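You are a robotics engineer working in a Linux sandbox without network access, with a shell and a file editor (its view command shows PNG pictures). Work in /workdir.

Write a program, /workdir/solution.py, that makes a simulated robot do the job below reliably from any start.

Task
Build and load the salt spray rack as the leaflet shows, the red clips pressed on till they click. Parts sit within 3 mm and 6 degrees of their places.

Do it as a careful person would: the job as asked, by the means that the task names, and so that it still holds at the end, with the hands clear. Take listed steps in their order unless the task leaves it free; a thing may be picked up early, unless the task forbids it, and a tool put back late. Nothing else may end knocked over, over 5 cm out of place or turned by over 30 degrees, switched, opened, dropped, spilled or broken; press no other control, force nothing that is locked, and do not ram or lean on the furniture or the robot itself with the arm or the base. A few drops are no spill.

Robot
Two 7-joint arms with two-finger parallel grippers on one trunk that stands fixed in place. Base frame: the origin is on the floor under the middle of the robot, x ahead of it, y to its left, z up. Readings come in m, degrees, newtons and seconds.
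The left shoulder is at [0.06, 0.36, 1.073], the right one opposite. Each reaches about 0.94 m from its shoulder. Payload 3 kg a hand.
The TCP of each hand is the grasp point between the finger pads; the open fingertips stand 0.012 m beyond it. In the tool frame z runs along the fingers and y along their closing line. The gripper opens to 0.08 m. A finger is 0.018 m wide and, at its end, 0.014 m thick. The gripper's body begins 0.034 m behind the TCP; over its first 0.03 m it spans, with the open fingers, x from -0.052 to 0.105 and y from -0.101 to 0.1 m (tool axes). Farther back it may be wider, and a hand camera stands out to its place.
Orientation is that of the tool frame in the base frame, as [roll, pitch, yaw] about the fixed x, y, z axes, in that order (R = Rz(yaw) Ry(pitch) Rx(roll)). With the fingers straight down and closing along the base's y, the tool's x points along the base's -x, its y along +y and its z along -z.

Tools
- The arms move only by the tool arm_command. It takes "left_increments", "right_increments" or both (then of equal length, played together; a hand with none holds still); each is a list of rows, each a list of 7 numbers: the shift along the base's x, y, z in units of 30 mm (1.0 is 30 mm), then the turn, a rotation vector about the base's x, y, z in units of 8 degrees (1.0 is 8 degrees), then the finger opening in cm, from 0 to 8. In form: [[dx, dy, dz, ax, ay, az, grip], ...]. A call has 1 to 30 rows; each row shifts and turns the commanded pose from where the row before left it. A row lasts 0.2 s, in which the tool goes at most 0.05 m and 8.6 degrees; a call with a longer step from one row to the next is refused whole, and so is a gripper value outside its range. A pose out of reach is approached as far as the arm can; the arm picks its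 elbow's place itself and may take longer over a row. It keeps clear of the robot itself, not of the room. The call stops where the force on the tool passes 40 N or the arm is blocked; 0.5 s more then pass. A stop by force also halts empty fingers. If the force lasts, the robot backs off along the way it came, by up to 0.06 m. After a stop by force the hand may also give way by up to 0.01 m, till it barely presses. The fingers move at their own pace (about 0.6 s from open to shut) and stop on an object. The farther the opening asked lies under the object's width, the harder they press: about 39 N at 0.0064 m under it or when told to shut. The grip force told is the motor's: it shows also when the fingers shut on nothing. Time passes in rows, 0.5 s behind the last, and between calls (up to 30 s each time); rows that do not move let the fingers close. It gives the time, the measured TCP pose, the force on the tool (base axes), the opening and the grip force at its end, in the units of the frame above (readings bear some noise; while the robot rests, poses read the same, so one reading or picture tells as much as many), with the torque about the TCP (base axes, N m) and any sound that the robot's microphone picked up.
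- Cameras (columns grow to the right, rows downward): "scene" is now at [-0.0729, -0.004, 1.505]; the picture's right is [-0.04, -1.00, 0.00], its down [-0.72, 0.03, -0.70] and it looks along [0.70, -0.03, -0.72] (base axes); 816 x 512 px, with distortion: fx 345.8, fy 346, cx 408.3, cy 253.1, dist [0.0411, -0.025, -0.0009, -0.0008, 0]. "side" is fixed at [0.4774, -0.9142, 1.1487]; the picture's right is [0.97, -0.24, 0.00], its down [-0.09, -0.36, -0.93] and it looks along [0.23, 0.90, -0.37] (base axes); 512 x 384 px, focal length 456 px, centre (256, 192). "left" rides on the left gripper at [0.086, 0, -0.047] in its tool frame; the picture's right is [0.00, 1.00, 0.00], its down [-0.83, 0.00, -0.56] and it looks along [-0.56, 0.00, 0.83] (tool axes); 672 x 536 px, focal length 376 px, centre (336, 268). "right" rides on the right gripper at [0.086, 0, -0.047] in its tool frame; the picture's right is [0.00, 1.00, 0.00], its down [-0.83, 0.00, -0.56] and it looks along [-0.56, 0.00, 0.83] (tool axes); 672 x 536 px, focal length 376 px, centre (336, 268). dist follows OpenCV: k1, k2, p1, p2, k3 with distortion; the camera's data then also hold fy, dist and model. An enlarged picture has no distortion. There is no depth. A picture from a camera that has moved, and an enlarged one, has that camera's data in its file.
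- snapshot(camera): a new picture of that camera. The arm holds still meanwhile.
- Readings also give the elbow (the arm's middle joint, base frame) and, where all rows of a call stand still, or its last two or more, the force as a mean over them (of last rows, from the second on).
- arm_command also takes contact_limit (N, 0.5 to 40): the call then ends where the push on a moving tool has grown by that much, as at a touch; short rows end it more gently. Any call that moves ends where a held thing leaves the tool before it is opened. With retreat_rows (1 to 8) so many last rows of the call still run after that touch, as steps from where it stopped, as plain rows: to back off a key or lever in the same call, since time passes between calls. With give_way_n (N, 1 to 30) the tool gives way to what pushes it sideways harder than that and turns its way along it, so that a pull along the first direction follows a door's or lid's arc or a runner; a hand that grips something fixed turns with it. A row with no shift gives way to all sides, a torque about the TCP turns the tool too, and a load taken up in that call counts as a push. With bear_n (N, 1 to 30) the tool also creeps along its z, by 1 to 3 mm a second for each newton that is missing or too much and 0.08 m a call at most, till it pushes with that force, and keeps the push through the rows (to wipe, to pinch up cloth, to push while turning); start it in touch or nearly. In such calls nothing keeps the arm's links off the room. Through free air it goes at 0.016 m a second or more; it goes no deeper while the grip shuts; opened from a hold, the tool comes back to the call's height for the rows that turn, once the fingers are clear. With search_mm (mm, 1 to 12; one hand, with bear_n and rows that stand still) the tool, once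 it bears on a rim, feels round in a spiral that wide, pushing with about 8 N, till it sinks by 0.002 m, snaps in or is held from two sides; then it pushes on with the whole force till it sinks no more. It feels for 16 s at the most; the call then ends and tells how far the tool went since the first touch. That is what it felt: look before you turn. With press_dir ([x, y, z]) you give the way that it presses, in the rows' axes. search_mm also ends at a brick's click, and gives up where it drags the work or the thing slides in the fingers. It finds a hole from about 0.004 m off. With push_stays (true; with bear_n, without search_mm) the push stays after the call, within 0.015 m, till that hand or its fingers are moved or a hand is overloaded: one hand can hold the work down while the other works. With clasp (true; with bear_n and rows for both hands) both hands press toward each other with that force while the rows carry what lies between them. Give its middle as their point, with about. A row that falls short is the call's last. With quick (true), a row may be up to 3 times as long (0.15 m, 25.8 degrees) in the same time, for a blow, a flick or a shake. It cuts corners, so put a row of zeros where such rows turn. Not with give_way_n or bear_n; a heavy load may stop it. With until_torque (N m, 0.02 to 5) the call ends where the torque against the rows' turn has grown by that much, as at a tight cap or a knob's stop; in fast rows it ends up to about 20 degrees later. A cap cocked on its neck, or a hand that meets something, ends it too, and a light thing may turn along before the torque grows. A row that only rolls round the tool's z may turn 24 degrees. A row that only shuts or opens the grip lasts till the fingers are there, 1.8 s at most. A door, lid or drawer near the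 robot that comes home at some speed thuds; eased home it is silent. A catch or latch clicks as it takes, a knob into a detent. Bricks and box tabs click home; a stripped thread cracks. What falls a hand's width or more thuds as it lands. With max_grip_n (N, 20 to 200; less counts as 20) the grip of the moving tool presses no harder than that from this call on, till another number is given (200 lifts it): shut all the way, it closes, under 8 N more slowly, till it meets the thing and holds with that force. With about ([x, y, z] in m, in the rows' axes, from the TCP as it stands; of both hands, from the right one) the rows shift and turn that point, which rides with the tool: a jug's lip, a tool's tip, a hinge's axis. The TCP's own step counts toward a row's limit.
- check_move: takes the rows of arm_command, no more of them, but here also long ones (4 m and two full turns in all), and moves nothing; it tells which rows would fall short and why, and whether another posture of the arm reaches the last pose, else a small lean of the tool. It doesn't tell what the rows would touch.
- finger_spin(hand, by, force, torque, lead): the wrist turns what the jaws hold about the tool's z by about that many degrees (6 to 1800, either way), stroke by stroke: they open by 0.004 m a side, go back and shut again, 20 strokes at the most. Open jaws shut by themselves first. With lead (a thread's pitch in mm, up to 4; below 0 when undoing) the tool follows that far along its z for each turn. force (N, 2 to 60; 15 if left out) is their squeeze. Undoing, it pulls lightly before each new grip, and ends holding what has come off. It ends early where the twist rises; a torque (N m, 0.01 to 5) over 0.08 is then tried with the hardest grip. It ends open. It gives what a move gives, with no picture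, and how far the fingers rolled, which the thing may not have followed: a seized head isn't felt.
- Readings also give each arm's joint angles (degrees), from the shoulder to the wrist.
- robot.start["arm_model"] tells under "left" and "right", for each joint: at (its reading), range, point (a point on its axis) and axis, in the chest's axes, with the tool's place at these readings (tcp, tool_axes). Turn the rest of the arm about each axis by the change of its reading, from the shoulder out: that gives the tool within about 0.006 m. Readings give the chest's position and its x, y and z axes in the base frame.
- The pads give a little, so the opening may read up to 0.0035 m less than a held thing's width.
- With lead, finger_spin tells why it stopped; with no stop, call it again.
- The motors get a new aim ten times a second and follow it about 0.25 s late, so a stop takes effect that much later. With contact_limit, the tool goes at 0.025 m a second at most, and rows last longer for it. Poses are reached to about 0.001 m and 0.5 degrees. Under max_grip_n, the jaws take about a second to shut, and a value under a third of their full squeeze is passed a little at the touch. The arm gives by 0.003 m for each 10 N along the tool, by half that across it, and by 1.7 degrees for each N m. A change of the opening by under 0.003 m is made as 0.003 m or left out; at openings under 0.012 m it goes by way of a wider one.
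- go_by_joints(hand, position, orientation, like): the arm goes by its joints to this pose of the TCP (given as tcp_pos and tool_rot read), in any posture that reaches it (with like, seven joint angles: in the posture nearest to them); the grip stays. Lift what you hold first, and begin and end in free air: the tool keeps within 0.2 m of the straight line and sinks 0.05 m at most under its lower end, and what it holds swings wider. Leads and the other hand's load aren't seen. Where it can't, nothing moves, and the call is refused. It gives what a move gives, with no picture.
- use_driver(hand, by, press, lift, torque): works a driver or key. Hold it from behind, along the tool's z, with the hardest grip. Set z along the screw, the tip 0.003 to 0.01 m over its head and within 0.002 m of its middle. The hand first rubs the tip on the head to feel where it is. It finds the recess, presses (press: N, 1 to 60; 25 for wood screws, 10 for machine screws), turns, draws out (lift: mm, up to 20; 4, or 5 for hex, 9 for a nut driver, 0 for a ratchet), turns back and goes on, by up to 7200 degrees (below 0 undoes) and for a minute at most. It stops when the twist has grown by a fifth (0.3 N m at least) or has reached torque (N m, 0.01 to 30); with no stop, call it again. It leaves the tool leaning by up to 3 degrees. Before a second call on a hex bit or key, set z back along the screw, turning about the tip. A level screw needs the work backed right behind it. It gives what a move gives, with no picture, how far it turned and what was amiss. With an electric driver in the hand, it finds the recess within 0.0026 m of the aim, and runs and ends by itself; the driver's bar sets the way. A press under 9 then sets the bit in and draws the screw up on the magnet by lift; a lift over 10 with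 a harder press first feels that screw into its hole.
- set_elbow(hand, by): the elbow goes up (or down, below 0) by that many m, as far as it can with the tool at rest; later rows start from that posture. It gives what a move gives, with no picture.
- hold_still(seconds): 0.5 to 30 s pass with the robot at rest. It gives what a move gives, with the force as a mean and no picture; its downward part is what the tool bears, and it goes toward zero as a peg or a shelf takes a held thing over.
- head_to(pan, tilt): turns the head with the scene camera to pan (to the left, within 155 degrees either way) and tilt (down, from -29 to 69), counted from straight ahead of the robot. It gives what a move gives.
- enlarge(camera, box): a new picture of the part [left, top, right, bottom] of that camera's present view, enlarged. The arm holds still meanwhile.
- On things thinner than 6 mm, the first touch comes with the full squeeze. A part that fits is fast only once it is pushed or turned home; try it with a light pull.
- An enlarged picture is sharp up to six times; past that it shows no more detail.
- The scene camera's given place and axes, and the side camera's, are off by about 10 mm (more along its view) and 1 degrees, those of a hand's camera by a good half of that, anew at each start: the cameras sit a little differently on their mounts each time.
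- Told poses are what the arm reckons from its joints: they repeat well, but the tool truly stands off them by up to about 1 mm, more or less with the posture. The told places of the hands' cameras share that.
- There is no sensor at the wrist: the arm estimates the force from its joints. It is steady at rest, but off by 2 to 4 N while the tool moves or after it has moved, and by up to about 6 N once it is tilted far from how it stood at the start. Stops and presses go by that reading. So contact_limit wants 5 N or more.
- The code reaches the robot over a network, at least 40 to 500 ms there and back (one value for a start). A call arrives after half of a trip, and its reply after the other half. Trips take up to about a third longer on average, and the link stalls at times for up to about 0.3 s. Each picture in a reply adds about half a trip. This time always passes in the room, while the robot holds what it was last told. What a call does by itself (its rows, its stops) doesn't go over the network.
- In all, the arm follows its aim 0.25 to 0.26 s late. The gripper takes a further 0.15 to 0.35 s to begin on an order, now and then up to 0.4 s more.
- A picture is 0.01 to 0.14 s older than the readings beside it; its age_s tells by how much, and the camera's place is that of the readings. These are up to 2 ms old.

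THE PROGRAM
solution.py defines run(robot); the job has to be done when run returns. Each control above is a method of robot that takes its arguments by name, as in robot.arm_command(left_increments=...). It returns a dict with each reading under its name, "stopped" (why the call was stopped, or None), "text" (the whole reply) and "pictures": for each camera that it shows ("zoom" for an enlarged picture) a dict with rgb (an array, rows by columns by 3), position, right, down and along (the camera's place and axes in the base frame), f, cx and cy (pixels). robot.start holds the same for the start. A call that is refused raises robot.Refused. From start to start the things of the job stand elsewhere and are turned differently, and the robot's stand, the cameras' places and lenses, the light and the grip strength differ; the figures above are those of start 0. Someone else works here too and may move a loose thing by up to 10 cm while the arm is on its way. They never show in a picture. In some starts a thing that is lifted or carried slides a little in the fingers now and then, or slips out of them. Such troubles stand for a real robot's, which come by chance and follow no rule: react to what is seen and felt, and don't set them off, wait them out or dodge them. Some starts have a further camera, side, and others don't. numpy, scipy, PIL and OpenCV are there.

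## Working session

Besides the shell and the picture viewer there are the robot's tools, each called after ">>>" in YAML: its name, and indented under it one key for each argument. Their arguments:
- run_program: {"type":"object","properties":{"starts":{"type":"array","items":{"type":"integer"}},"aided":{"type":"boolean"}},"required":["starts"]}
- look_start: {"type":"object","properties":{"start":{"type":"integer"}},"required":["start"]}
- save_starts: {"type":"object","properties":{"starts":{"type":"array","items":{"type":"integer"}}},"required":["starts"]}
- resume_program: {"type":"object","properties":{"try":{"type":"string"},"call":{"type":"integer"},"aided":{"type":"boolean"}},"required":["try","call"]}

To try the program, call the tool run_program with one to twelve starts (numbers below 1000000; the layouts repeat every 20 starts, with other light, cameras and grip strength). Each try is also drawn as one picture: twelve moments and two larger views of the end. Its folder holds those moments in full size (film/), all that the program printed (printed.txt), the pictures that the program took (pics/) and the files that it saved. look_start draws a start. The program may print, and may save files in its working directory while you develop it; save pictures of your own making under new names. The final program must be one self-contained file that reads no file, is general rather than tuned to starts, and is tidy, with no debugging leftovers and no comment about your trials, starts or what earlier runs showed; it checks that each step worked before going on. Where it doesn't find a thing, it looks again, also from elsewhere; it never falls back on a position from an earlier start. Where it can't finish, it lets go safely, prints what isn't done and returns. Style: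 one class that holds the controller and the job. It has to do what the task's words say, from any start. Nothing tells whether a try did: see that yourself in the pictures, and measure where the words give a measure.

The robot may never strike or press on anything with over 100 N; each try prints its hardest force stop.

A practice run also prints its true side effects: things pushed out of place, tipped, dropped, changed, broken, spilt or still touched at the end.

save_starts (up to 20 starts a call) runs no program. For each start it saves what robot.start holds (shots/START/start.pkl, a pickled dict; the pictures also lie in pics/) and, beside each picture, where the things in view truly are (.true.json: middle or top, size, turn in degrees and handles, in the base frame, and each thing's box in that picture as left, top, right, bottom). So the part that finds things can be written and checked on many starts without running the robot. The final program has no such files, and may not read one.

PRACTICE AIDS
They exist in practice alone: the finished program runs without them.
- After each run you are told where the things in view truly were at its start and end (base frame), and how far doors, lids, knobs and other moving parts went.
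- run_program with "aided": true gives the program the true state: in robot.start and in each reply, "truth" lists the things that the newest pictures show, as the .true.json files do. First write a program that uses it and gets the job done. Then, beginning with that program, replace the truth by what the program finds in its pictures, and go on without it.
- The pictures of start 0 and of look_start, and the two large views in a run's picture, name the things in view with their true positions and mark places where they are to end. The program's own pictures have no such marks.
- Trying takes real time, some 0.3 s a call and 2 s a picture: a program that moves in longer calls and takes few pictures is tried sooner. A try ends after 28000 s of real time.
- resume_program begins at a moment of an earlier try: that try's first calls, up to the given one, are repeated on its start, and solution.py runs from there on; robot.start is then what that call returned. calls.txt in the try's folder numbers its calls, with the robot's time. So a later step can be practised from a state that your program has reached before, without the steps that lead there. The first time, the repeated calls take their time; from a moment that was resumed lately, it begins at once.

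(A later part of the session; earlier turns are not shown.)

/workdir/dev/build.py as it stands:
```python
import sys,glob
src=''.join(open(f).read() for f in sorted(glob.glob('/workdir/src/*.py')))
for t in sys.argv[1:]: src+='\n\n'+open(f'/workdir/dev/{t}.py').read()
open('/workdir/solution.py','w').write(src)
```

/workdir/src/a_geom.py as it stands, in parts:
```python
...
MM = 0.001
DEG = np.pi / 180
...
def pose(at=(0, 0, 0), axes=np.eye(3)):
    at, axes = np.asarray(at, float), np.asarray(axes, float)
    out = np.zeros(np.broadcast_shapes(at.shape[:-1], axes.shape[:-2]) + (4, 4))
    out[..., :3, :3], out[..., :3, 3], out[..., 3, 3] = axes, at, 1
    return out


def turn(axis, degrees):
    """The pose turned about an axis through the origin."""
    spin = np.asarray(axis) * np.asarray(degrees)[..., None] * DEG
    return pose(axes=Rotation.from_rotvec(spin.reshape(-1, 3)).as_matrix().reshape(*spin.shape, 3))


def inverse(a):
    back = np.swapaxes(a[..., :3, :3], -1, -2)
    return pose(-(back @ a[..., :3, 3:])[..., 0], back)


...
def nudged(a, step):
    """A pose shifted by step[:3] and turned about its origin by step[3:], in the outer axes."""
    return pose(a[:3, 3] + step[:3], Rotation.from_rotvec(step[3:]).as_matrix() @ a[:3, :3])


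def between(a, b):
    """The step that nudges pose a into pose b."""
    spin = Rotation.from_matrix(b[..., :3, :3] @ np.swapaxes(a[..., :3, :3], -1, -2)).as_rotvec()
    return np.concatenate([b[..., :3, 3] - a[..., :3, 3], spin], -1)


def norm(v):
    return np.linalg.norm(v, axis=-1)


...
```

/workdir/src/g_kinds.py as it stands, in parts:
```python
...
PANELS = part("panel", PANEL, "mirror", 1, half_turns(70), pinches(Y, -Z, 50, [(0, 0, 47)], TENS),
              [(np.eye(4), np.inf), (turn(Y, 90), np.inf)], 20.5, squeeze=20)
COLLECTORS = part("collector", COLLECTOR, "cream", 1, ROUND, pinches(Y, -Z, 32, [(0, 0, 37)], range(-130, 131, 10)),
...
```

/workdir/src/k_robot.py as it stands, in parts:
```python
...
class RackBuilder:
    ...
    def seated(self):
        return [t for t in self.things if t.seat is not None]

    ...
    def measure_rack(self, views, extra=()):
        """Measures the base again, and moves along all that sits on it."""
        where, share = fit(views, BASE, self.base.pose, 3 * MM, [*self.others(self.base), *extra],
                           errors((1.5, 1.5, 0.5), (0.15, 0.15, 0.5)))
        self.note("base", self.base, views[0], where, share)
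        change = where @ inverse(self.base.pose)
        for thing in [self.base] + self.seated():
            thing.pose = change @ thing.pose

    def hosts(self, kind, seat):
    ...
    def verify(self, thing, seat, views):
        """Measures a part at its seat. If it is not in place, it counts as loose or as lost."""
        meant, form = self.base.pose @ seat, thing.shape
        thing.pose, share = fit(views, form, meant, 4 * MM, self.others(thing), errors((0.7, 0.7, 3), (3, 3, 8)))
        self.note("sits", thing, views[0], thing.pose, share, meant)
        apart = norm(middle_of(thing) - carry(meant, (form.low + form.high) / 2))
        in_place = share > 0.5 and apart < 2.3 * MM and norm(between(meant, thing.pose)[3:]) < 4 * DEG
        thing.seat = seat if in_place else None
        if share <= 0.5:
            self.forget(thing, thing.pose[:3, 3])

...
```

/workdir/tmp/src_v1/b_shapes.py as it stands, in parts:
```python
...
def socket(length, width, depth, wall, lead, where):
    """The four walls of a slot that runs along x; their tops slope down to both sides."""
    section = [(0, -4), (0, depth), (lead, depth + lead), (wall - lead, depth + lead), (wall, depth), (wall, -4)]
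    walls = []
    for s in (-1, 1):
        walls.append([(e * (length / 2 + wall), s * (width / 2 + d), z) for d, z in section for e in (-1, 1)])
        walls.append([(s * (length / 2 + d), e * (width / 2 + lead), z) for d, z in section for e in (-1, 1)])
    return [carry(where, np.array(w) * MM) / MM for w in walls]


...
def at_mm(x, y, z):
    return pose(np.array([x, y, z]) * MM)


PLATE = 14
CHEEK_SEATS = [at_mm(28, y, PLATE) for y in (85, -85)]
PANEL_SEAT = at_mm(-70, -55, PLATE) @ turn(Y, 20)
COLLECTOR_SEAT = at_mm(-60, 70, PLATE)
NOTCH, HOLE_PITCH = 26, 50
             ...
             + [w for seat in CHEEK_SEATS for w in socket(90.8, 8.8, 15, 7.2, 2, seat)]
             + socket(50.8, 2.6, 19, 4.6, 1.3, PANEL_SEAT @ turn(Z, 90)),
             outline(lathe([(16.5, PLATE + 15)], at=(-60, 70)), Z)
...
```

```bash
cd /workdir && cat dev/ov.py dev/lg.sh dev/p1.py dev/p2.py dev/off.py; ls runs | tail -5; OMP_NUM_THREADS=1 python dev/ov.py 013 244 246 250 253 267 273
```

```text
"""ov.py RUN n1 n2 ... : overlays of logged views"""
from off import *
KINDS={k.name:k for k in BOARDS+CLUTTER+PARTS+[RACK_BASE]}
def getview(run,n):
    d=pickle.load(open(f'{run}/v{n}.pkl','rb')); rgb=cv2.imread(f'{run}/v{n}.png')[...,::-1].copy()
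    v=make_view(dict(d['pic'],rgb=rgb),Record(**d['lenses'][d['hand']])); v.raw=rgb
    v.fingers=[Record(shape=FINGER,pose=p) for p in d['fingers']]
    things=[Record(kind=KINDS[k],shape=KINDS[k].shape,pose=p,seat=s) for k,p,s in d['things']]
    fits=[]
    if os.path.exists(f'{run}/v{n}.fits'):
        with open(f'{run}/v{n}.fits','rb') as f:
            while True:
                try: fits.append(pickle.load(f))
                except EOFError: break
    return v,d,things,fits
def rundir(r): return sorted(glob.glob(f'/workdir/runs/{r}*'))[0]
if __name__=='__main__':
    run=rundir(sys.argv[1]); ims=[]
    for n in sys.argv[2:]:
        v,d,things,fits=getview(run,int(n))
        im=draw(S,v,[(KINDS[k].shape,p) for w,k,p in fits if w!='base'] if fits else [(t.shape,t.pose) for t in things if not t.kind.fixture])
        cv2.putText(im,n+' '+' '.join(w for w,_,_ in fits),(5,20),0,0.7,(0,255,255),2); ims.append(im)
    tile(ims,3 if len(ims)>4 else 2,'/workdir/tmp/a.png',0.75 if len(ims)>4 else 1)
#!/bin/bash
# short log: lg.sh RUN
grep -v "^  #" $(ls -d /workdir/runs/$1*|head -1)/log.txt | cut -c1-150
from off import *
def light(st):
    d=pickle.load(open(f'/workdir/shots/{st}/start.pkl','rb'))
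    b=RackBuilder(Fake(d)); restore(b,st); b.bench=b.base.pose[2,3]
    H=height_map([t for t in b.things if t.kind.fixture],b.bench)
    for t in b.things:
        if not t.kind.fixture: t.pose=settled(t.kind,t.pose,H)
    return b
def desc(p):
    return 'c%.0f l%.0f%s%s'%(p.cost,norm(lean_and_twist(p.tool)[0])/DEG,' give%s'%p.give if p.give.any() else '',' lift%.0f'%(p.lift*1000) if p.lift>0.001 else '')
def simulate(b,limit=9,steps=STEPS):
    """plays the job's planning without a robot"""
    b.search=lambda kind:None
    for step in steps:
        for n in range(6*len(step)):
            seats=b.open_seats(step)
            if not seats: break
            t0=time.process_time()
            try: p=b.choose(seats)
            except Stuck as e:
                print('  NO PLAN',e,[np.round(t.pose[:3,3],3) for k,s in seats[:1] for t in b.loose(k)],flush=True)
                k,s=seats[0]
                if not b.loose(k): b.add(k,np.eye(4))
                t=b.loose(k)[0]; t.pose=b.base.pose@s; t.seat=s; continue
            t=p.thing; k=t.kind
            txt='%s %s up%.1f %s'%(p.hand[0],np.round(t.pose[:2,3],2),t.pose[2,2],desc(p))
            tw=t.pose@k.twins[p.twin]
            inhand=inverse(pose(Z*p.lift)@tw@k.grips.tools[p.grip])@tw
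            if p.give[0] and not p.give[1]: inhand=inverse(p.tool)@tw
            held=Record(hand=p.hand,thing=t,pose=inhand,width=k.grips.widths[p.grip])
            q=plan_putting(b.arms,b.others(t),b.base.pose,held,None if p.seat is None else b.base.pose@p.seat,0)
            if not q: print('  NO PUT',k.name,txt); break
            txt+=' -> %s %s'%('seat' if q.seated else 'park%s up%.1f'%(np.round(q.goal[:2,3],2),q.goal[2,2]),desc(q))
            t.pose=q.goal
            if q.seated: t.seat=p.seat
            if p.cost>limit+15*(k is CLIPS) or q.cost>limit+15*(k is CLIPS): print('  %-7s'%k.name[:7],txt,'(%.0fs)'%(time.process_time()-t0),flush=True)
        else: print('  LOOP',step[0][0].name)
if __name__=='__main__':
  for st in map(int,sys.argv[1:]):
    b=light(st); print('start',st); simulate(b)
from p1 import *
def diag(st,name,xy,hand):
    b=light(st); t=min([t for t in b.things if t.kind.name==name],key=lambda t:norm(t.pose[:2,3]-xy)); k=t.kind
    others=[o for o in b.things if o is not t and o.kind.name not in('cheek',) and not (name=='bar' and o.kind.name=='bar')]
    room=make_room(others,b.bench); arm=b.arms[hand]
    print(st,name,'pose\n',np.round(t.pose,3),'shoulder',arm.points[0])
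    tools,costs=ways(k,k.grips,k.gives,t.pose[2,:3])
    lean=np.arccos(np.clip(-(t.pose@tools)[...,2,2],-1,1))/DEG
    tw,gi,gr=np.nonzero(lean<68); T=tools[tw,gi,gr]
    print(' lean ok',len(T))
    j,s=solve_arm(arm,t.pose@T); ok=np.isfinite(s); print(' reach ok',ok.sum())
    tw,gi,gr,T,s,j=tw[ok],gi[ok],gr[ok],T[ok],s[ok],j[ok]
    op=least_openings(k.shape,t.pose[:3,:3],T,k.grips.widths[gr]); ok=np.isfinite(op); print(' own ok',ok.sum())
    tw,gi,gr,T,s,op,j=tw[ok],gi[ok],gr[ok],T[ok],s[ok],op[ok],j[ok]
    nd,_=lift_needed(room,t.pose@T,op)
    spare=headroom(room.wide, wrist_points(arm, j))
    for i in np.argsort(nd)[:6]: print('  need %.1f op %.0f give %s grip at %s lean %.0f strain %.1f spare %.0f'%(nd[i]*1000,op[i]*1000,k.gives[gi[i]],np.round((T[i]@PAD)[:3,3]*1000),lean[tw[i],gi[i],gr[i]],s[i],spare[i]*1000))
    o=rate_taking(arm,room,t); print(' finite',np.isfinite(o.cost).sum(),len(o.cost),np.sort(o.cost)[:5])
if __name__=='__main__':
    diag(1,'funnel',(0.887,-0.32),'right'); diag(14,'funnel',(0.887,-0.32),'right'); diag(1,'bar',(0.927,0.23),'left'); diag(18,'bar',(0.895,0.139),'left')
import sys, os, pickle, glob, json, time
sys.path.insert(0,'/workdir/dev')
from util import *
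S=globals()
exec(build())
class Fake:
    def __init__(s,start): s.start=start
def load(st):
    f=sorted(glob.glob(f'/workdir/runs/00[789]_start{st}/survey.pkl'))[-1]
    d=pickle.load(open(f,'rb'))
    b=RackBuilder(Fake(pickle.load(open(f'/workdir/shots/{st}/start.pkl','rb'))))
    for h in HANDS: b.lenses[h]=Record(pose=d['cams'][h]['mount'],grey=d['cams'][h]['grey'],f=b.lenses[h].f)
    views=[]
    for p,h,fs in zip(d['pics'],d['hands'],d['fingers']):
        v=make_view(p,b.lenses[h]); v.fingers=[Record(shape=FINGER,pose=v.told@inverse(CAMERA)@q) for q in finger_poses(0.08)]; v.raw=p['rgb']; v.hand=h; views.append(v)
    b.base=Record(kind=RACK_BASE,shape=BASE,pose=d['base'],seat=None); b.bench=d['base'][2,3]; b.things=[b.base]
    return b,views
NAMES={'rack cheek':'cheek','hanger bar':'bar','zinc sample bolt':'zinc bolt','passivated sample bolt':'yellow bolt','oxide sample bolt':'black bolt','fog collector':'collector','fog funnel':'funnel','reference panel':'panel','locking clip':'clip','specimen board':'specimen board','frame board':'frame board'}
def truth(st):
    out=[]
    for f in glob.glob(f'/workdir/shots/{st}/pics/*.true.json'):
        for t in json.load(open(f))['things']:
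            if not any(o['name']==t['name'] and o['centre']==t['centre'] for o in out): out.append(t)
    return out
def centre(t):
    return carry(t.pose,(t.shape.low+t.shape.high)/2)
def compare(st,things,verbose=True):
    T=[t for t in truth(st) if t['name'] in NAMES]; bad=0; errs=[]
    for t in T:
        mine=[m for m in things if m.kind.name==NAMES[t['name']]]
        if not mine: print('   MISSING',t['name'],t['centre']); bad+=1; continue
        def cen(m):
            c=carry(m.pose,m.shape.corners); return [(c.min(0)+c.max(0))/2, centre(m)]
        m=min(mine,key=lambda m:min(norm(c-t['centre']) for c in cen(m)))
        e=min(((c-t['centre']) for c in cen(m)),key=norm)*1000
        tilt=np.degrees(np.arccos(np.clip(m.pose[2,2],-1,1)))
        tt=t['tilt']
        dt=min(abs(tilt-tt),abs(180-tilt-tt) if m.kind.name in('bar','panel') else 999)
        errs.append(norm(e))
        if norm(e)>3 or dt>6: print('   OFF',t['name'],t['centre'],np.round(e,1),'tilt %.0f vs %s'%(tilt,tt)); bad+=1
    return bad,errs

def calibrated(st):
    b,views=load(st); pv=[]
    for k,h in enumerate(HANDS):
        vs=views[8*k:8*k+4]
        pv.append(pad_view(views[8*k:8*k+8])); adjust(vs,[Record(shape=BASE,pose=b.base.pose)],(4,3,2,1.3),pv[-1:])
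    for v in views: v.camera=v.told@v.lens.pose@v.sway.pose
    return b,views,pv
def restore(b,st):
    kinds={k.name:k for k in BOARDS+CLUTTER+PARTS+[RACK_BASE]}
    b.things=[Record(kind=kinds[n],shape=kinds[n].shape,pose=p,seat=None) for n,p in pickle.load(open(f'/workdir/tmp/things{st}.pkl','rb'))]
    b.base=b.things[0]
009_start19
010_start0
011_start0
012_start0
013_start0
```

View /workdir/tmp/a.png

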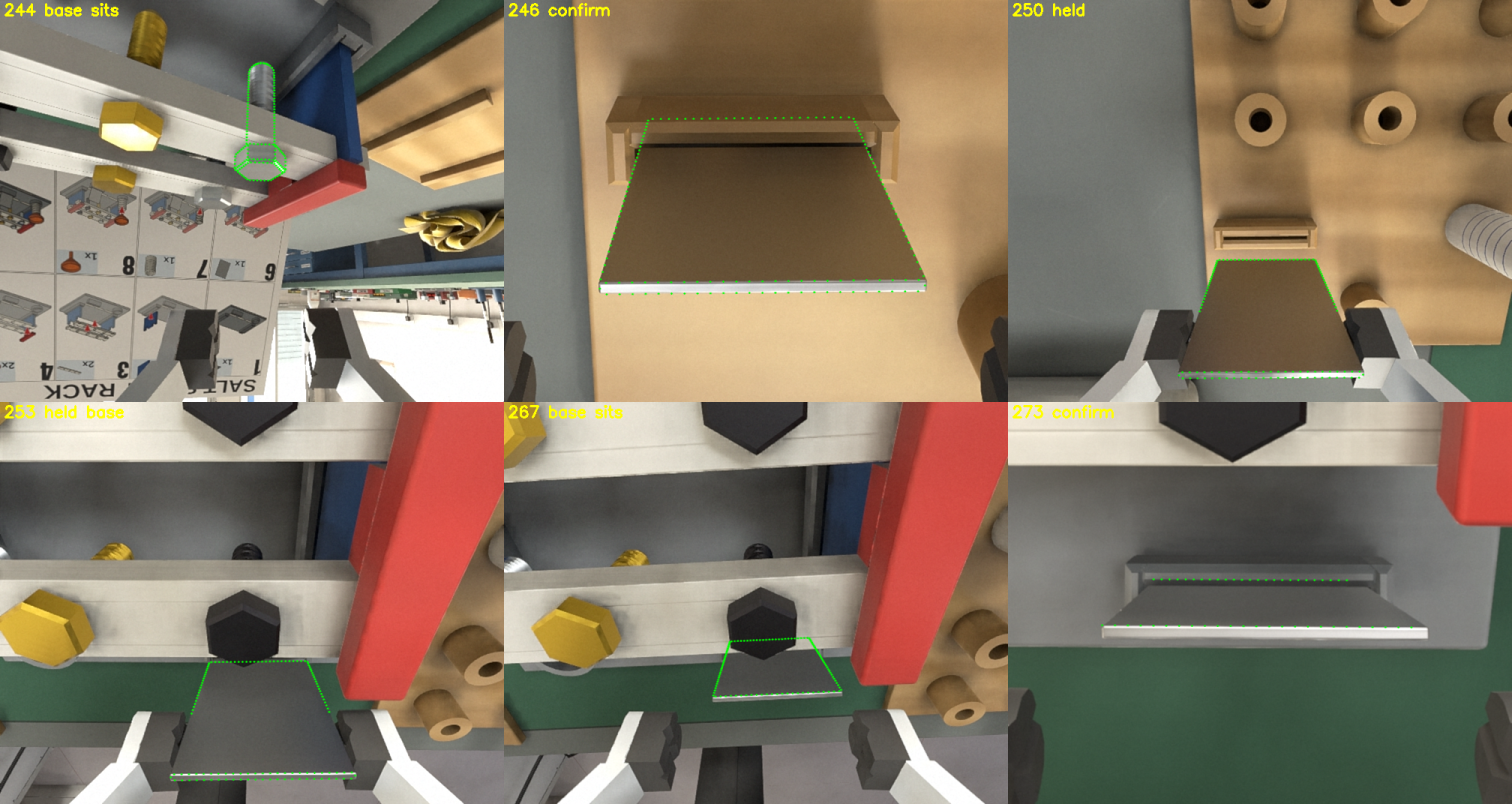

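```bash
cd /workdir && dev/lg.sh 013 | tail -60
```

```text
   held yellow bolt share 0.88 moved [ 0.1 -0.1 -0. ] [-0.3 -0.3  0. ]
   base base share 0.84 moved [-0.   0.1 -0.2] [ 0.  -0.  -0.1]
   host bar share 0.95 moved [ 0.1 -0.2 -0.1] [-0.   0.2  0.1]
   inserted short -0.5 miss [-0.2  0.2  0.5] [-0.1 -0.  -0. ]
   base base share 0.89 moved [-0.1 -0.3  0.1] [ 0. -0.  0.]
   sits yellow bolt share 0.83 moved [0.6 1.2 0.7] [ 0.7 -0.3  0.9]
CHECKPOINT 212
TAKE right black bolt cost 2.4 lean 15 give [0 0] lift 0.0 open 26 at [ 0.862 -0.39   0.797]
   confirm black bolt share 0.90 moved [ 0.   0.9 -0.3] [0.2 0.3 1.5]
   held black bolt share 0.87 moved [-0.1  0.3 -0.1] [0.6 0.1 0.1]
PUT  seat cost 2.5 lean 16 give [0 0] lift 5.0 open 26 at [ 0.743 -0.099  0.844]
   held black bolt share 0.85 moved [ 0.2 -0.1 -0.1] [-0.2 -0.2  0.6]
   base base share 0.84 moved [ 0.3 -0.3 -0.1] [ 0. -0.  0.]
   host bar share 0.93 moved [-0.3 -0.4 -0. ] [-0.   0.2 -0.1]
   inserted short -0.7 miss [-0.3 -0.1  0.7] [0.  0.1 0.1]
   base base share 0.83 moved [-0.1  0.5  0.1] [ 0. -0.  0.]
   sits black bolt share 0.75 moved [ 0.4  0.1 -0.3] [-0.1  0.7 -0.6]
CHECKPOINT 226
TAKE right zinc bolt cost 19.1 lean 43 give [0 0] lift 0.0 open 20 at [ 0.611 -0.457  0.762]
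   confirm zinc bolt share 0.66 moved [-0.2  0.8 -0.2] [-0.2 -0.4  2.3]
   held zinc bolt share 0.72 moved [ 0.1 -0.5 -0.3] [-3.4  1.3 -1.4]
PUT  park cost 22.1 lean 39 give [0 0] lift 0.0 open 20 at [ 0.568 -0.151  0.757]
   held zinc bolt share 0.60 moved [ 0.9  0.2 -2.4] [ 9.6 -6.3  1. ]
SETBACK #235 the zinc bolt slid in the fingers
PUT  seat cost 6.6 lean 35 give [0 0] lift 31.1 open 29 at [ 0.733 -0.004  0.848]
   held zinc bolt share 0.67 moved [-0.2  0.3 -0. ] [1.  0.9 0.7]
   base base share 0.88 moved [-0.2 -0.1 -0.1] [-0.  0.  0.]
   host bar share 0.92 moved [-0.  -0.1 -0.1] [-0.1 -0.2 -0. ]
   inserted short 13.5 miss [ -0.5   0.3 -13.5] [0.1 0.3 0.1]
   inserted short 2.2 miss [-1.3 -2.7 -2.2] [-0.3  1.3  0. ]
   base base share 0.70 moved [ 0.5  0.3 -0. ] [-0.  -0.   0.3]
   sits zinc bolt share 0.77 moved [0.1 0.  0.2] [ 0.3 -0.8 -3.1]
CHECKPOINT 244
TAKE right panel cost 1.8 lean 21 give [0 0] lift 0.0 open 58 at [ 0.736 -0.378  0.808]
   confirm panel share 0.90 moved [1.1 0.5 0.1] [-0.4  0.1 -0. ]
   held panel share 0.91 moved [ 0.4 -0.   0.3] [-0.  -0.6 -0.4]
PUT  seat cost 1.5 lean 1 give [0 0] lift 0.0 open 58 at [ 0.691 -0.104  0.811]
   held panel share 0.82 moved [0.2 0.  0. ] [0.2 0.1 0.4]
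   base base share 0.69 moved [-0.8 -0.4  0.1] [-0.  -0.  -0.3]
   inserted short 4.8 miss [-1.6 -0.2 -4.6] [0.2 0.3 0. ]
   inserted short 3.1 miss [-1.1 -1.1 -2.9] [1.4 1.  1.6]
SETBACK #257 the panel did not go in
PUT  seat cost 1.5 lean 1 give [0 0] lift 0.0 open 58 at [ 0.69  -0.104  0.811]
   held panel share 0.87 moved [ 0.2 -0.1  1.7] [ 1.  -0.7  1.7]
   base base share 0.74 moved [-0.6 -0.4  0.1] [-0.  -0.1  0. ]
   inserted short 4.4 miss [-2.  -0.4 -3.9] [-0.2  0.1  0. ]
   inserted short 1.9 miss [-0.4 -1.4 -1.9] [ 0.2  0.5 -0.2]
   base base share 0.74 moved [-0.8  0.5  0.1] [-0.  -0.  -0.2]
   sits panel share 0.80 moved [3.1 0.4 3.7] [-0.1  3.5 -0.1]
CHECKPOINT 267
TAKE left panel cost 0.7 lean 17 give [0 0] lift 0.0 open 58 at [ 0.693 -0.103  0.816]
   confirm panel share 0.50 moved [-1.2  0.   0. ] [-0.  -0.2 -0.1]
SETBACK #273 the panel is not where it was
CHECKPOINT 274
TAKE right panel cost 1.8 lean 14 give [0 0] lift 0.0 open 58 at [ 0.569 -0.124  0.804]
   confirm panel share 0.30 moved [ 1.2 -0.  -0. ] [0.1 1.2 0.5]
SETBACK #284 the panel is not where it was
CHECKPOINT 285
STUCK no panel can be found and taken
seated 12 of 15, calls 302, sim 851 s, real 497 s
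```

```bash
cd /workdir && python - <<'E'
import re
p='src/b_shapes.py'; s=open(p).read()
s=s.replace("PANEL_SEAT = at_mm(-70, -55, PLATE) @ turn(Y, 20)\n","PANEL_SEAT = at_mm(-70, -55, PLATE) @ turn(Y, 20) @ at_mm(0, 0, 4)\n")
s=s.replace("socket(50.8, 2.6, 19, 4.6, 1.3, PANEL_SEAT @ turn(Z, 90))","socket(50.8, 2.6, 15, 4.6, 1.3, PANEL_SEAT @ turn(Z, 90))")
s=s.replace("section = [(0, -4), (0, depth), (lead, depth + lead), (wall - lead, depth + lead), (wall, depth), (wall, -4)]","section = [(0, -8), (0, depth), (lead, depth + lead), (wall - lead, depth + lead), (wall, depth), (wall, -8)]")
open(p,'w').write(s)
p='src/g_kinds.py'; s=open(p).read()
s=s.replace("(turn(Y, 90), np.inf)], 20.5, squeeze=20)","(turn(Y, 90), np.inf)], 16.3, squeeze=20)")
open(p,'w').write(s)
p='src/k_robot.py'; s=open(p).read()
s=s.replace("apart < 2.3 * MM and norm(between(meant, thing.pose)[3:]) < 4 * DEG","apart < 2.5 * MM and norm(between(meant, thing.pose)[3:]) < 4.5 * DEG")
open(p,'w').write(s)
E
cat tmp/cfg.json; ls runs/013_start0/ | grep ck; echo '{"resume":"/workdir/runs/013_start0/ck244.pkl"}' > tmp/cfg.json; python dev/build.py tail_dev; grep -n "^244\|^ 244" runs/013_start0/calls.txt | head; head -3 runs/013_start0/calls.txt
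```

```text
{"resume":"/workdir/runs/011_start0/ck184.pkl","force":true}
ck184.pkl
ck199.pkl
ck212.pkl
ck226.pkl
ck244.pkl
ck267.pkl
ck274.pkl
ck285.pkl
244:244 655.8 s enlarge
1 0.2 s enlarge
2 4.0 s arm_command
3 7.9 s arm_command
```

```bash
cd /workdir && echo '{"resume":"/workdir/runs/013_start0/ck244.pkl","force":true}' > tmp/cfg.json
```

```text
(no output)
```

>>> resume_program:
  try: "013_start0"
  call: 244

```text
start 0: the program ran to its end; ended at 887 s after 82 calls; force stops 0; side effects: none; picture: runs/014_start0/film.png
truly, at the start (base frame, m): rack cheek middle [0.638, 0.307, 0.785], turned -96.0 degrees; hanger bar middle [0.738, 0.211, 0.764], turned -96.0 degrees; rack cheek middle [0.631, 0.243, 0.785], turned -96.0 degrees; hanger bar middle [0.796, 0.204, 0.764], turned -96.0 degrees; zinc sample bolt middle [0.768, -0.295, 0.774], turned -30.0 degrees; zinc sample bolt middle [0.614, -0.454, 0.748], turned -28.0 degrees; passivated sample bolt middle [0.622, -0.22, 0.774], turned -70.0 degrees; passivated sample bolt middle [0.712, -0.19, 0.766], turned -168.0 degrees; oxide sample bolt middle [0.666, -0.277, 0.774], turned -150.0 degrees; oxide sample bolt middle [0.863, -0.39, 0.766], turned 131.0 degrees; fog collector middle [0.735, -0.24, 0.778], turned -90.0 degrees; fog funnel middle [0.579, -0.4, 0.779], turned 87.0 degrees; reference panel middle [0.735, -0.378, 0.783], turned -90.0 degrees; locking clip middle [0.888, 0.232, 0.748], turned 79.0 degrees; locking clip middle [0.663, 0.131, 0.756], turned -5.0 degrees; frame board middle [0.694, 0.216, 0.751], turned -96.0 degrees
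truly, at the end (base frame, m): rack cheek middle [0.767, 0.035, 0.791], turned -90.0 degrees; hanger bar middle [0.741, -0.05, 0.822], turned -90.0 degrees; rack cheek middle [0.768, -0.135, 0.791], turned -90.0 degrees; hanger bar middle [0.793, -0.051, 0.822], turned -90.0 degrees; zinc sample bolt middle [0.792, -0.001, 0.81], turned 146.0 degrees; zinc sample bolt middle [0.741, 0.0, 0.81], turned 147.0 degrees; passivated sample bolt middle [0.793, -0.051, 0.81], turned -30.0 degrees; passivated sample bolt middle [0.742, -0.049, 0.81], turned -150.0 degrees; oxide sample bolt middle [0.794, -0.1, 0.81], turned -30.0 degrees; oxide sample bolt middle [0.742, -0.1, 0.81], turned -90.0 degrees; fog collector middle [0.68, 0.02, 0.784], turned 37.0 degrees; fog funnel middle [0.579, -0.4, 0.779], turned 87.0 degrees; reference panel middle [0.685, -0.106, 0.79], turned -90.0 degrees; locking clip middle [0.767, 0.035, 0.83], turned -90.0 degrees; locking clip middle [0.768, -0.135, 0.831], turned -91.0 degrees; specimen board middle [0.7, -0.31, 0.756], turned -90.0 degrees
SETBACK #311 the collector did not go in
SETBACK #318 the collector did not go in
SETBACK #323 the collector could go nowhere in that grip
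STUCK no collector can be found and taken
seated 13 of 15, calls 326, sim 886 s, real 515 s
```

```bash
cd /workdir && cut -c1-260 runs/014_start0/log.txt | head -130
```

```text
CHECKPOINT 244
TAKE right panel cost 0.9 lean 29 give [0 0] lift 0.0 open 58 at [ 0.734 -0.378  0.809]
  #245 662s arm_c r n=26  pos [0.7329, -0.3795, 0.8472] F [0.3, 0.8, 0.3] op 0.0582 gf 0.0 j [-36, 41, 29, 111, -72, 10, -128] |   
  #246 look r off [0.9 1.  0.3] [ 0.  -0.   0.1]
   confirm panel share 0.90 moved [-0.   0.6  0.2] [-0.5 -0.8 -0.3]
  #247 666s arm_c r n=10 {'contact_limit': 7} pos [0.7331, -0.3781, 0.8097] F [0.2, -0.2, -0.9] op 0.0582 gf 0.1 j [-31, 45, 24, 107, -82, 8, -118] |   
  #248 667s arm_c r n=1 {'max_grip_n': 20} pos [0.7331, -0.3782, 0.8097] F [0.2, -0.3, -0.9] op 0.0499 gf 19.6 j [-31, 45, 24, 107, -82, 8, -118] |   
  #249 670s arm_c r n=10  pos [0.7327, -0.3785, 0.8597] F [0.3, 0.7, -0.6] op 0.0499 gf 19.0 j [-36, 39, 30, 112, -72, 11, -127] |   
  #250 look r off [ 0.7  1.2 -0.2] [ 0. -0.  0.]
   held panel share 0.90 moved [-0.1 -0.   0.1] [-0.   0.   0.2]
PUT  seat cost 0.1 lean 10 give [0 0] lift 0.0 open 58 at [ 0.693 -0.104  0.816]
  #251 675s arm_c r n=17  pos [0.7022, -0.1047, 0.8432] F [0.6, 0.3, -1.5] op 0.0499 gf 19.7 j [-15, 48, 42, 98, -52, 43, -127] |   
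  #252 look r off [ 0.6  0.8 -0.1] [-0.  0.  0.]
   held panel share 0.79 moved [0.2 0.1 0. ] [ 0.3 -0.2  0.2]
   base base share 0.75 moved [-0.3 -0.4  0.2] [-0.   0.  -0.2]
  #253 678s arm_c r n=6  pos [0.6988, -0.1055, 0.8358] F [1.6, 2.3, -0.8] op 0.0499 gf 19.4 j [-14, 49, 42, 99, -52, 43, -126] |   
  #254 680s arm_c r n=10 {'contact_limit': 10} pos [0.6919, -0.1051, 0.8166] F [1.0, -1.6, 1.0] op 0.0499 gf 19.9 j [-14, 50, 40, 99, -53, 42, -125] |   
   inserted short -0.2 miss [ 0.1 -0.   0.2] [ 0.1 -0.4  0.1]
  #255 682s arm_c r n=1  pos [0.6919, -0.1051, 0.8166] F [0.2, -1.4, 0.7] op 0.0579 gf 0.1 j [-14, 50, 40, 99, -53, 42, -125] |   
  #256 684s arm_c r n=4  pos [0.7034, -0.1055, 0.85] F [0.1, 1.4, -1.6] op 0.0579 gf 0.1 j [-14, 48, 42, 98, -50, 45, -128] |   
  #257 look r off [0.6 0.9 0.1] [-0.1 -0.  -0. ]
   base base share 0.79 moved [ 0.2 -0.   0.1] [-0.  0.  0.]
   sits panel share 0.88 moved [ 1.3  0.2 -0.5] [ 0.4  2.9 -0.6]
CHECKPOINT 257
TAKE right collector cost 0.2 lean 10 give [0 0] lift 0.0 open 40 at [ 0.736 -0.239  0.8  ]
  #258 690s arm_c r n=24  pos [0.7356, -0.2396, 0.8376] F [1.6, 0.2, -1.3] op 0.0397 gf 0.1 j [-5, 47, 21, 85, -24, 61, -24] |   
  #259 look r off [0.6 1.2 0.2] [ 0. -0. -0.]
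   confirm collector share 0.92 moved [-0.1  0.8  0. ] [ 0.3  0.  -0.1]
  #260 693s arm_c r n=10 {'contact_limit': 7} pos [0.7349, -0.239, 0.7993] F [-1.2, -1.5, -0.1] op 0.0397 gf 0.0 j [-4, 51, 20, 84, -26, 57, -23] |   
  #261 695s arm_c r n=1 {'max_grip_n': 20} pos [0.7349, -0.2391, 0.7994] F [-1.1, -1.3, 0.2] op 0.0314 gf 19.9 j [-4, 51, 20, 84, -26, 58, -23] |   
  #262 698s arm_c r n=10  pos [0.7347, -0.2396, 0.8488] F [0.0, -0.8, -2.7] op 0.0314 gf 19.6 j [-5, 46, 21, 85, -24, 61, -24] |   
  #263 look r off [0.6 0.7 0.1] [ 0.1 -0.   0. ]
   held collector share 0.89 moved [0.2 0.3 0.2] [ 0.5 -0.3  0.1]
PUT  seat cost 0.1 lean 11 give [0 0] lift 0.0 open 40 at [0.68  0.021 0.804]
  #264 704s arm_c r n=26  pos [0.6788, 0.0203, 0.8309] F [0.4, -0.2, 1.3] op 0.0314 gf 19.0 j [0, 54, 40, 88, -53, 47, -118] |   
  #265 look r off [ 0.4  1.2 -0.1] [-0.1 -0.   0. ]
   held collector share 0.89 moved [-0.  0. -0.] [ 0.1 -0.1  0. ]
   base base share 0.77 moved [-0.1  0.5  0. ] [-0.  0. -0.]
  #266 707s arm_c r n=5  pos [0.6793, 0.0199, 0.8229] F [1.0, 1.2, 1.2] op 0.0314 gf 19.2 j [1, 55, 40, 88, -53, 47, -119] |   
  #267 710s arm_c r n=9 {'contact_limit': 10} pos [0.6793, 0.0197, 0.8054] F [1.2, 2.7, -0.2] op 0.0314 gf 19.6 j [2, 56, 38, 87, -54, 45, -117] |   
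   inserted short 1.3 miss [ 0.1  0.1 -1.3] [-0.1  0.2  0.3]
  #268 711s arm_c r n=1  pos [0.6792, 0.0196, 0.8055] F [0.4, 1.7, -0.3] op 0.0403 gf 0.0 j [2, 56, 38, 87, -54, 46, -117] |   
  #269 713s arm_c r n=5  pos [0.6796, 0.0197, 0.8439] F [0.5, 0.3, -0.3] op 0.0403 gf 0.0 j [0, 53, 40, 88, -52, 48, -119] |   
  #270 look r off [ 0.7  0.8 -0.3] [-0. -0.  0.]
   base base share 0.76 moved [ 0.2 -0.  -0.2] [ 0.   0.1 -0.1]
   sits collector share 0.24 moved [-0.3  0.   0.3] [-0.  -0.5 -0.4]
CHECKPOINT 270
  #271 717s arm_c r n=14  pos [0.672, 0.0982, 0.9311] F [0.2, 0.0, -0.6] op 0.08 gf 0.0 j [10, 55, 46, 72, -58, 69, -170] |   
  #272 look r off [ 0.8  0.8 -0.1] [ 0.  0. -0.]
  #273 722s arm_c r n=15  pos [0.7074, 0.0147, 0.945] F [0.0, 1.7, 1.0] op 0.08 gf 0.1 j [0, 47, 44, 82, -46, 59, -115] |   
  #274 look r off [ 1.   1.  -0.1] [-0. -0.  0.]
  #275 728s arm_c r n=22  pos [0.6339, -0.0353, 0.9344] F [0.6, 1.8, -0.2] op 0.08 gf 0.0 j [1, 31, 32, 102, -19, 51, -8] |   
  #276 look r off [ 0.5  1.3 -0.1] [-0.1 -0.   0.1]
TAKE left collector cost 0.2 lean 10 give [0 0] lift 0.0 open 40 at [0.68  0.021 0.805]
  #277 735s arm_c r n=22  pos [0.4195, -0.4509, 1.0725] F [2.2, -1.4, 1.1] op 0.08 gf 0.0 j [-29, -33, 14, 149, 8, 63, 39] |   
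  #278 737s go_by l n=0 {'hand': 'left', 'position': [0.6299999999999999, 0.3601, 1.0131], 'orientation': [180.0, 0.0, 120.00000000000001], 'like': [0.0009464769745252822, 7.22067798131615, 1.8462662649085438e-05, 118.33439323166024, -0.0036007557257559824, 54
  #279 743s arm_c l n=23  pos [0.6815, 0.0197, 0.8437] F [-0.6, 1.3, 0.8] op 0.04 gf 0.1 j [12, 42, 19, 96, -26, 36, -147] |   
  #280 look l off [-0.8 -0.2  0.6] [0.  0.  0.1]
   confirm collector share 0.91 moved [-1.4 -1.4  0.7] [-0.3  0.6 -0.3]
  #281 746s arm_c l n=10 {'contact_limit': 7} pos [0.6798, 0.0205, 0.8056] F [-0.2, 1.3, -0.4] op 0.04 gf 0.1 j [13, 46, 18, 95, -28, 33, -147] |   
  #282 748s arm_c l n=1 {'max_grip_n': 20} pos [0.6799, 0.0204, 0.8058] F [-0.1, 1.3, -0.4] op 0.032 gf 19.3 j [13, 46, 18, 95, -28, 33, -147] |   
  #283 751s arm_c l n=10  pos [0.6798, 0.0203, 0.8557] F [-2.0, 1.5, -0.9] op 0.032 gf 19.6 j [11, 41, 20, 97, -26, 37, -148] |   
  #284 look l off [-0.5  0.   0.3] [ 0. -0.  0.]
   held collector share 0.89 moved [-0.1  0.1  0.5] [ 0.1 -0.1 -0.2]
PUT  seat cost 0.1 lean 11 give [0 0] lift 0.0 open 40 at [0.68  0.021 0.804]
  #285 754s arm_c l n=8  pos [0.6807, 0.0201, 0.8308] F [-0.3, -0.2, 0.6] op 0.032 gf 19.2 j [11, 44, 20, 96, -28, 34, -148] |   
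  #286 look l off [-0.4 -0.1  0.2] [-0. -0.  0.]
   held collector share 0.89 moved [ 0.1 -0.   0.1] [ 0.   0.  -0.1]
   base base share 0.71 moved [-0.6 -0.8  0.6] [-0.   0.2  0. ]
  #287 756s arm_c l n=6  pos [0.6805, 0.0194, 0.8227] F [-0.8, 0.1, 0.8] op 0.032 gf 19.9 j [11, 45, 20, 96, -28, 34, -148] |   
  #288 758s arm_c l n=9 {'contact_limit': 10} pos [0.6803, 0.0194, 0.8182] F [-0.7, 0.7, 0.3] op 0.032 gf 19.0 j [11, 45, 20, 96, -28, 34, -148] | stopped in row 5 (left hand): the force on the tool changed by as much as was asked; the commanded pose now li  
   inserted short 14.4 miss [ -0.2  -0.5 -14.4] [ 0.  -0.2  0.2]
  #289 776s arm_c l n=2 {'bear_n': 9, 'search_mm': 4, 'press_dir': [-0.00014046147244357554, -0.0004200260787950076, -0.997550658690475]} pos [0.6836, 0.0177, 0.8044] F [2.2, 7.5, 7.8] op 0.0317 gf 19.0 j [12, 48, 19, 94, -30, 33, -148] |   the left tool went 
   inserted short 0.6 miss [-3.5  1.2 -0.6] [-0.3  0.3  0.6]
  #290 778s arm_c l n=2  pos [0.6833, 0.0175, 0.8045] F [5.5, 4.7, 2.6] op 0.0317 gf 18.9 j [12, 47, 19, 94, -30, 33, -148] |   
  #291 780s arm_c l n=1  pos [0.6832, 0.0175, 0.8045] F [0.7, 0.5, 1.0] op 0.0397 gf 0.1 j [12, 47, 19, 94, -30, 33, -148] |   
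  #292 781s arm_c l n=5  pos [0.6806, 0.0152, 0.8413] F [0.4, -0.1, -1.6] op 0.0397 gf 0.1 j [10, 44, 22, 96, -28, 36, -149] |   
  #293 look l off [-0.5 -0.1  0.2] [ 0.  0. -0.]
   base base share 0.53 moved [-0.2  0.6  0.9] [-0.   0.   0.7]
   sits collector share 0.00 moved [0. 0. 0.] [ 0.  0. -0.]
CHECKPOINT 293
  #294 785s arm_c l n=12  pos [0.6359, -0.0719, 0.9205] F [-0.8, 2.0, -0.4] op 0.0797 gf 0.0 j [31, 36, 14, 94, -54, 49, -146] |   
  #295 look l off [-0.4  0.4  0.2] [-0.1 -0.   0.1]
  #296 790s arm_c l n=15  pos [0.7513, 0.0109, 0.9333] F [-0.2, -0.4, 0.2] op 0.0797 gf 0.2 j [15, 55, 21, 56, -17, 73, -151] |   
  #297 look l off [-0.4  0.2  0.3] [ 0. -0.  0.]
  #298 795s arm_c l n=21  pos [0.6478, 0.0784, 0.9332] F [0.9, -1.3, 1.2] op 0.0797 gf 0.2 j [21, 26, 5, 104, -1, 49, -37] |   
  #299 look l off [-0.5  0.4  0.4] [-0.1 -0.  -0. ]
TAKE left collector cost 0.3 lean 9 give [0 0] lift 0.0 open 40 at [0.679 0.019 0.805]
  #300 801s arm_c l n=13  pos [0.6791, 0.0187, 0.844] F [-0.8, 0.1, 0.0] op 0.0397 gf 0.2 j [37, 41, -8, 96, 3, 35, 20] |   
  #301 look l off [-0.4  0.3  0.3] [-0.  0.  0.]
   confirm collector share 0.91 moved [0.8 0.9 0.6] [-0.6 -1.5  0.2]
  #302 804s arm_c l n=10 {'contact_limit': 7} pos [0.6792, 0.0193, 0.8052] F [-0.8, 0.1, -1.5] op 0.0397 gf 0.0 j [36, 45, -8, 97, 3, 29, 21] |   
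  #303 806s arm_c l n=1 {'max_grip_n': 20} pos [0.6794, 0.0193, 0.8054] F [-1.2, -0.6, 1.0] op 0.031 gf 19.5 j [36, 45, -8, 97, 3, 29, 20] |   
  #304 809s arm_c l n=10  pos [0.6794, 0.0197, 0.8551] F [-3.0, -0.1, -0.2] op 0.031 gf 19.3 j [37, 39, -8, 98, 2, 34, 21] |   
  #305 look l off [-0.5 -0.1  0.6] [-0.  -0.1  0.1]
   held collector share 0.83 moved [0.3 0.3 0.1] [ 0.5 -0.4  0.1]
PUT  seat cost 0.2 lean 15 give [0 0] lift 0.0 open 44 at [0.679 0.015 0.804]
  #306 813s arm_c l n=13  pos [0.6797, 0.0147, 0.8306] F [-1.3, 1.3, 0.3] op 0.031 gf 19.5 j [34, 42, -5, 96, 3, 32, 14] |   
  #307 look l off [-0.3  0.2  0.2] [-0. -0.  0.]
   held collector share 0.87 moved [ 0.1  0.1 -0. ] [0.1 0.1 0.1]
   base base share 0.59 moved [ 0.7  0.6 -0.6] [-0.  -0.1  0. ]
  #308 816s arm_c l n=9  pos [0.6803, 0.0067, 0.8195] F [-2.5, 1.2, 5.1] op 0.031 gf 19.2 j [35, 44, -5, 95, 2, 32, 15] |   
  #309 818s arm_c l n=10 {'contact_limit': 10} pos [0.6803, 0.0062, 0.8194] F [-1.3, 0.2, -0.3] op 0.031 gf 19.3 j [35, 44, -5, 95, 2, 32, 15] | stopped in row 4 (left hand): the force on the tool changed by as much as was asked; the commanded pose now li  
   inserted short 20.3 miss [ -0.4   0.7 -20.8] [-0.2  0.5 -0.1]
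  #310 835s arm_c l n=2 {'bear_n': 9, 'search_mm': 4, 'press_dir': [-0.0038092009778658985, -0.0015490179367106398, -0.978162896683619]} pos [0.6818, 0.0076, 0.8193] F [-3.6, 2.6, 8.2] op 0.031 gf 19.6 j [34, 44, -4, 95, 2, 32, 14] |   the left tool went since
   inserted short 20.3 miss [ -1.9  -0.7 -20.7] [0.1 0.3 0.4]
  #311 837s arm_c l n=5  pos [0.6793, 0.0058, 0.8301] F [0.1, 0.5, 0.3] op 0.031 gf 19.5 j [34, 43, -4, 95, 2, 33, 15] |   
SETBACK #311 the collector did not go in
  #312 838s arm_c l n=5  pos [0.6794, 0.0058, 0.8601] F [-0.7, -0.8, 0.4] op 0.031 gf 18.9 j [34, 40, -5, 96, 2, 36, 15] |   
PUT  seat cost 0.4 lean 23 give [0 0] lift 0.0 open 49 at [0.68  0.007 0.801]
  #313 842s arm_c l n=14  pos [0.6787, 0.0071, 0.8262] F [-2.6, 0.8, 1.6] op 0.031 gf 18.6 j [33, 43, -4, 96, 1, 32, 16] |   
  #314 look l off [-0.5  0.1  0.3] [-0.  0.  0.]
   held collector share 0.91 moved [ 0.2 -0.1  0.1] [-0.3 -0.3  0.1]
   base base share 0.69 moved [ 1.2  1.1 -0.3] [ 0.1 -0.1 -0.6]
  #315 847s arm_c l n=15  pos [0.685, -0.0103, 0.8175] F [-1.7, 4.8, 18.3] op 0.0314 gf 20.7 j [35, 46, -4, 91, 0, 34, 17] |   
  #316 848s arm_c l n=14 {'contact_limit': 10} pos [0.6839, -0.0115, 0.8101] F [-0.6, 1.5, 0.1] op 0.031 gf 19.0 j [34, 47, -4, 91, 0, 33, 16] | stopped in row 5 (left hand): the force on the tool changed by as much as was asked; the commanded pose now li  
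   inserted short 21.1 miss [ -2.3   0.4 -22.5] [-0.3  0.3  0.2]
  #317 859s arm_c l n=2 {'bear_n': 9, 'search_mm': 4, 'press_dir': [-0.002715328095552529, -0.0017352981625563956, -0.9359281183311172]} pos [0.6849, -0.0172, 0.793] F [0.1, -0.4, -0.3] op 0.031 gf 19.5 j [34, 49, -3, 89, 0, 32, 17] | stopped in row 2 (left ha
   inserted short 5.1 miss [-3.3  6.1 -5.4] [0.1 0.3 0. ]
  #318 861s arm_c l n=7  pos [0.6825, -0.011, 0.8222] F [-1.1, 0.2, -0.9] op 0.031 gf 19.4 j [34, 45, -3, 91, 0, 34, 16] |   
SETBACK #318 the collector did not go in
  #319 863s arm_c l n=5  pos [0.6824, -0.0111, 0.852] F [-1.7, -0.5, 0.1] op 0.031 gf 19.3 j [34, 42, -3, 92, 0, 37, 16] |   
PUT None
  #320 867s arm_c l n=8  pos [0.6794, 0.0194, 0.8356] F [-1.4, 0.3, -0.2] op 0.031 gf 19.4 j [35, 41, -6, 98, 0, 32, 23] |   
  #321 870s arm_c l n=14 {'contact_limit': 6} pos [0.6791, 0.0192, 0.8061] F [-0.4, 0.3, 0.6] op 0.031 gf 19.2 j [34, 44, -6, 97, 0, 29, 22] |   
  #322 872s arm_c l n=1  pos [0.679, 0.0192, 0.8061] F [-0.7, 0.0, 0.5] op 0.04 gf 0.2 j [34, 44, -6, 97, 0, 29, 22] |   
  #323 874s arm_c l n=5  pos [0.679, 0.0193, 0.8441] F [0.4, -0.1, 1.4] op 0.04 gf 0.0 j [35, 40, -6, 98, 0, 32, 22] |   
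SETBACK #323 the collector could go nowhere in that grip
  #324 876s arm_c l n=5  pos [0.6791, 0.0194, 0.8742] F [-0.5, 1.0, 0.6] op 0.04 gf 0.0 j [35, 37, -6, 98, 0, 35, 22] |   
CHECKPOINT 324
```

```bash
cd /workdir && OMP_NUM_THREADS=1 python dev/ov.py 014 265 270 286 293 307 314
```

```text
(no output)
```

View /workdir/tmp/a.png

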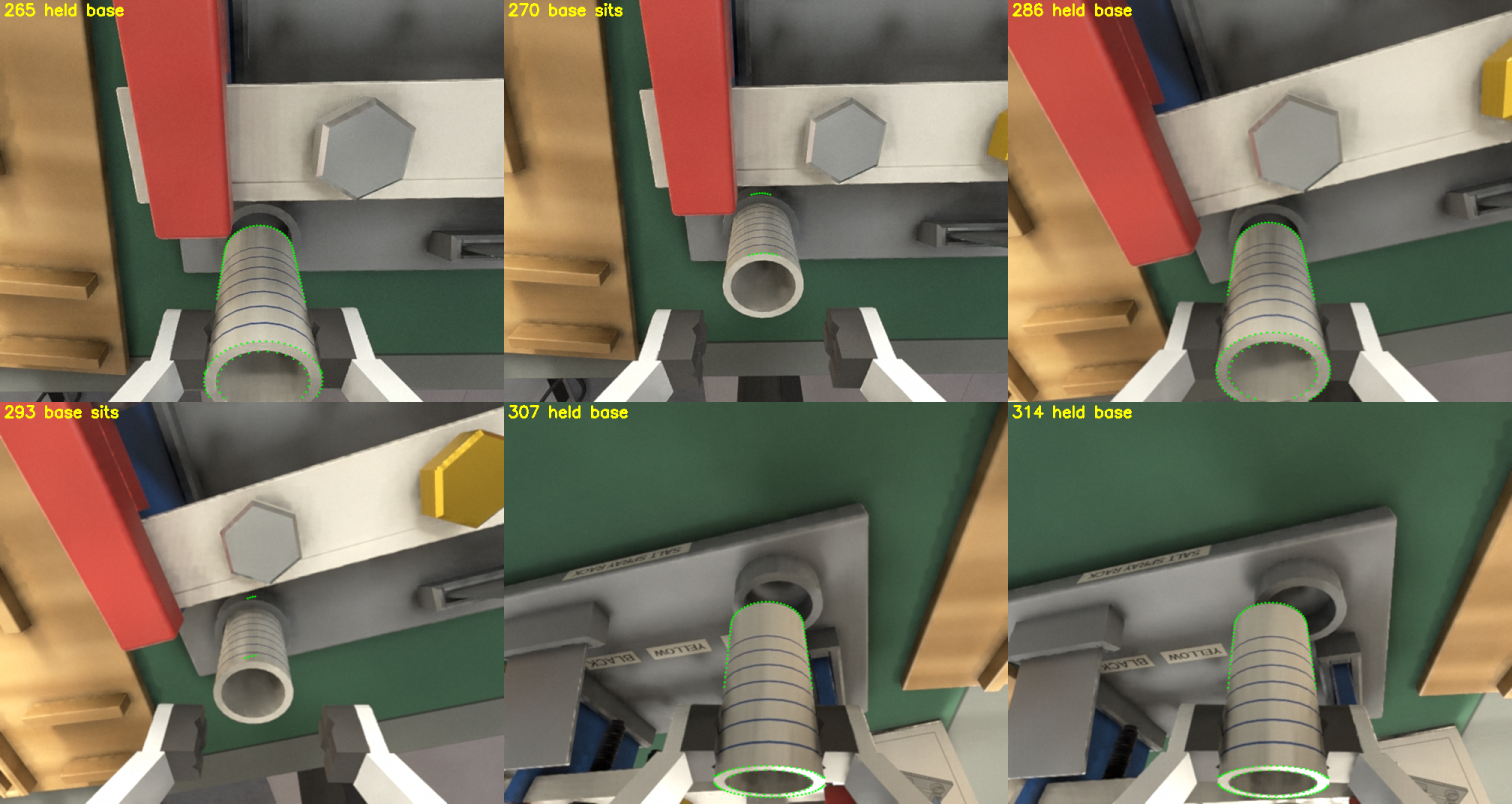

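```bash
cd /workdir && python - <<'E'
p='src/a_geom.py'; s=open(p).read()
s=s.replace("return pose(a[:3, 3] + step[:3], Rotation.from_rotvec(step[3:]).as_matrix() @ a[:3, :3])","return pose(a[:3, 3] + step[:3], (Rotation.from_rotvec(step[3:]) * Rotation.from_matrix(a[:3, :3])).as_matrix())")
open(p,'w').write(s)
p='src/k_robot.py'; s=open(p).read()
s=s.replace("""        change = where @ inverse(self.base.pose)
        for thing in [self.base] + self.seated():
            thing.pose = change @ thing.pose
""","""        change, self.base.pose = where @ inverse(self.base.pose), where
        for thing in self.seated():
            thing.pose = change @ thing.pose
""")
open(p,'w').write(s)
E
python dev/build.py tail_dev; echo '{"resume":"/workdir/runs/014_start0/ck257.pkl","force":true}' > tmp/cfg.json
```

```text
(no output)
```

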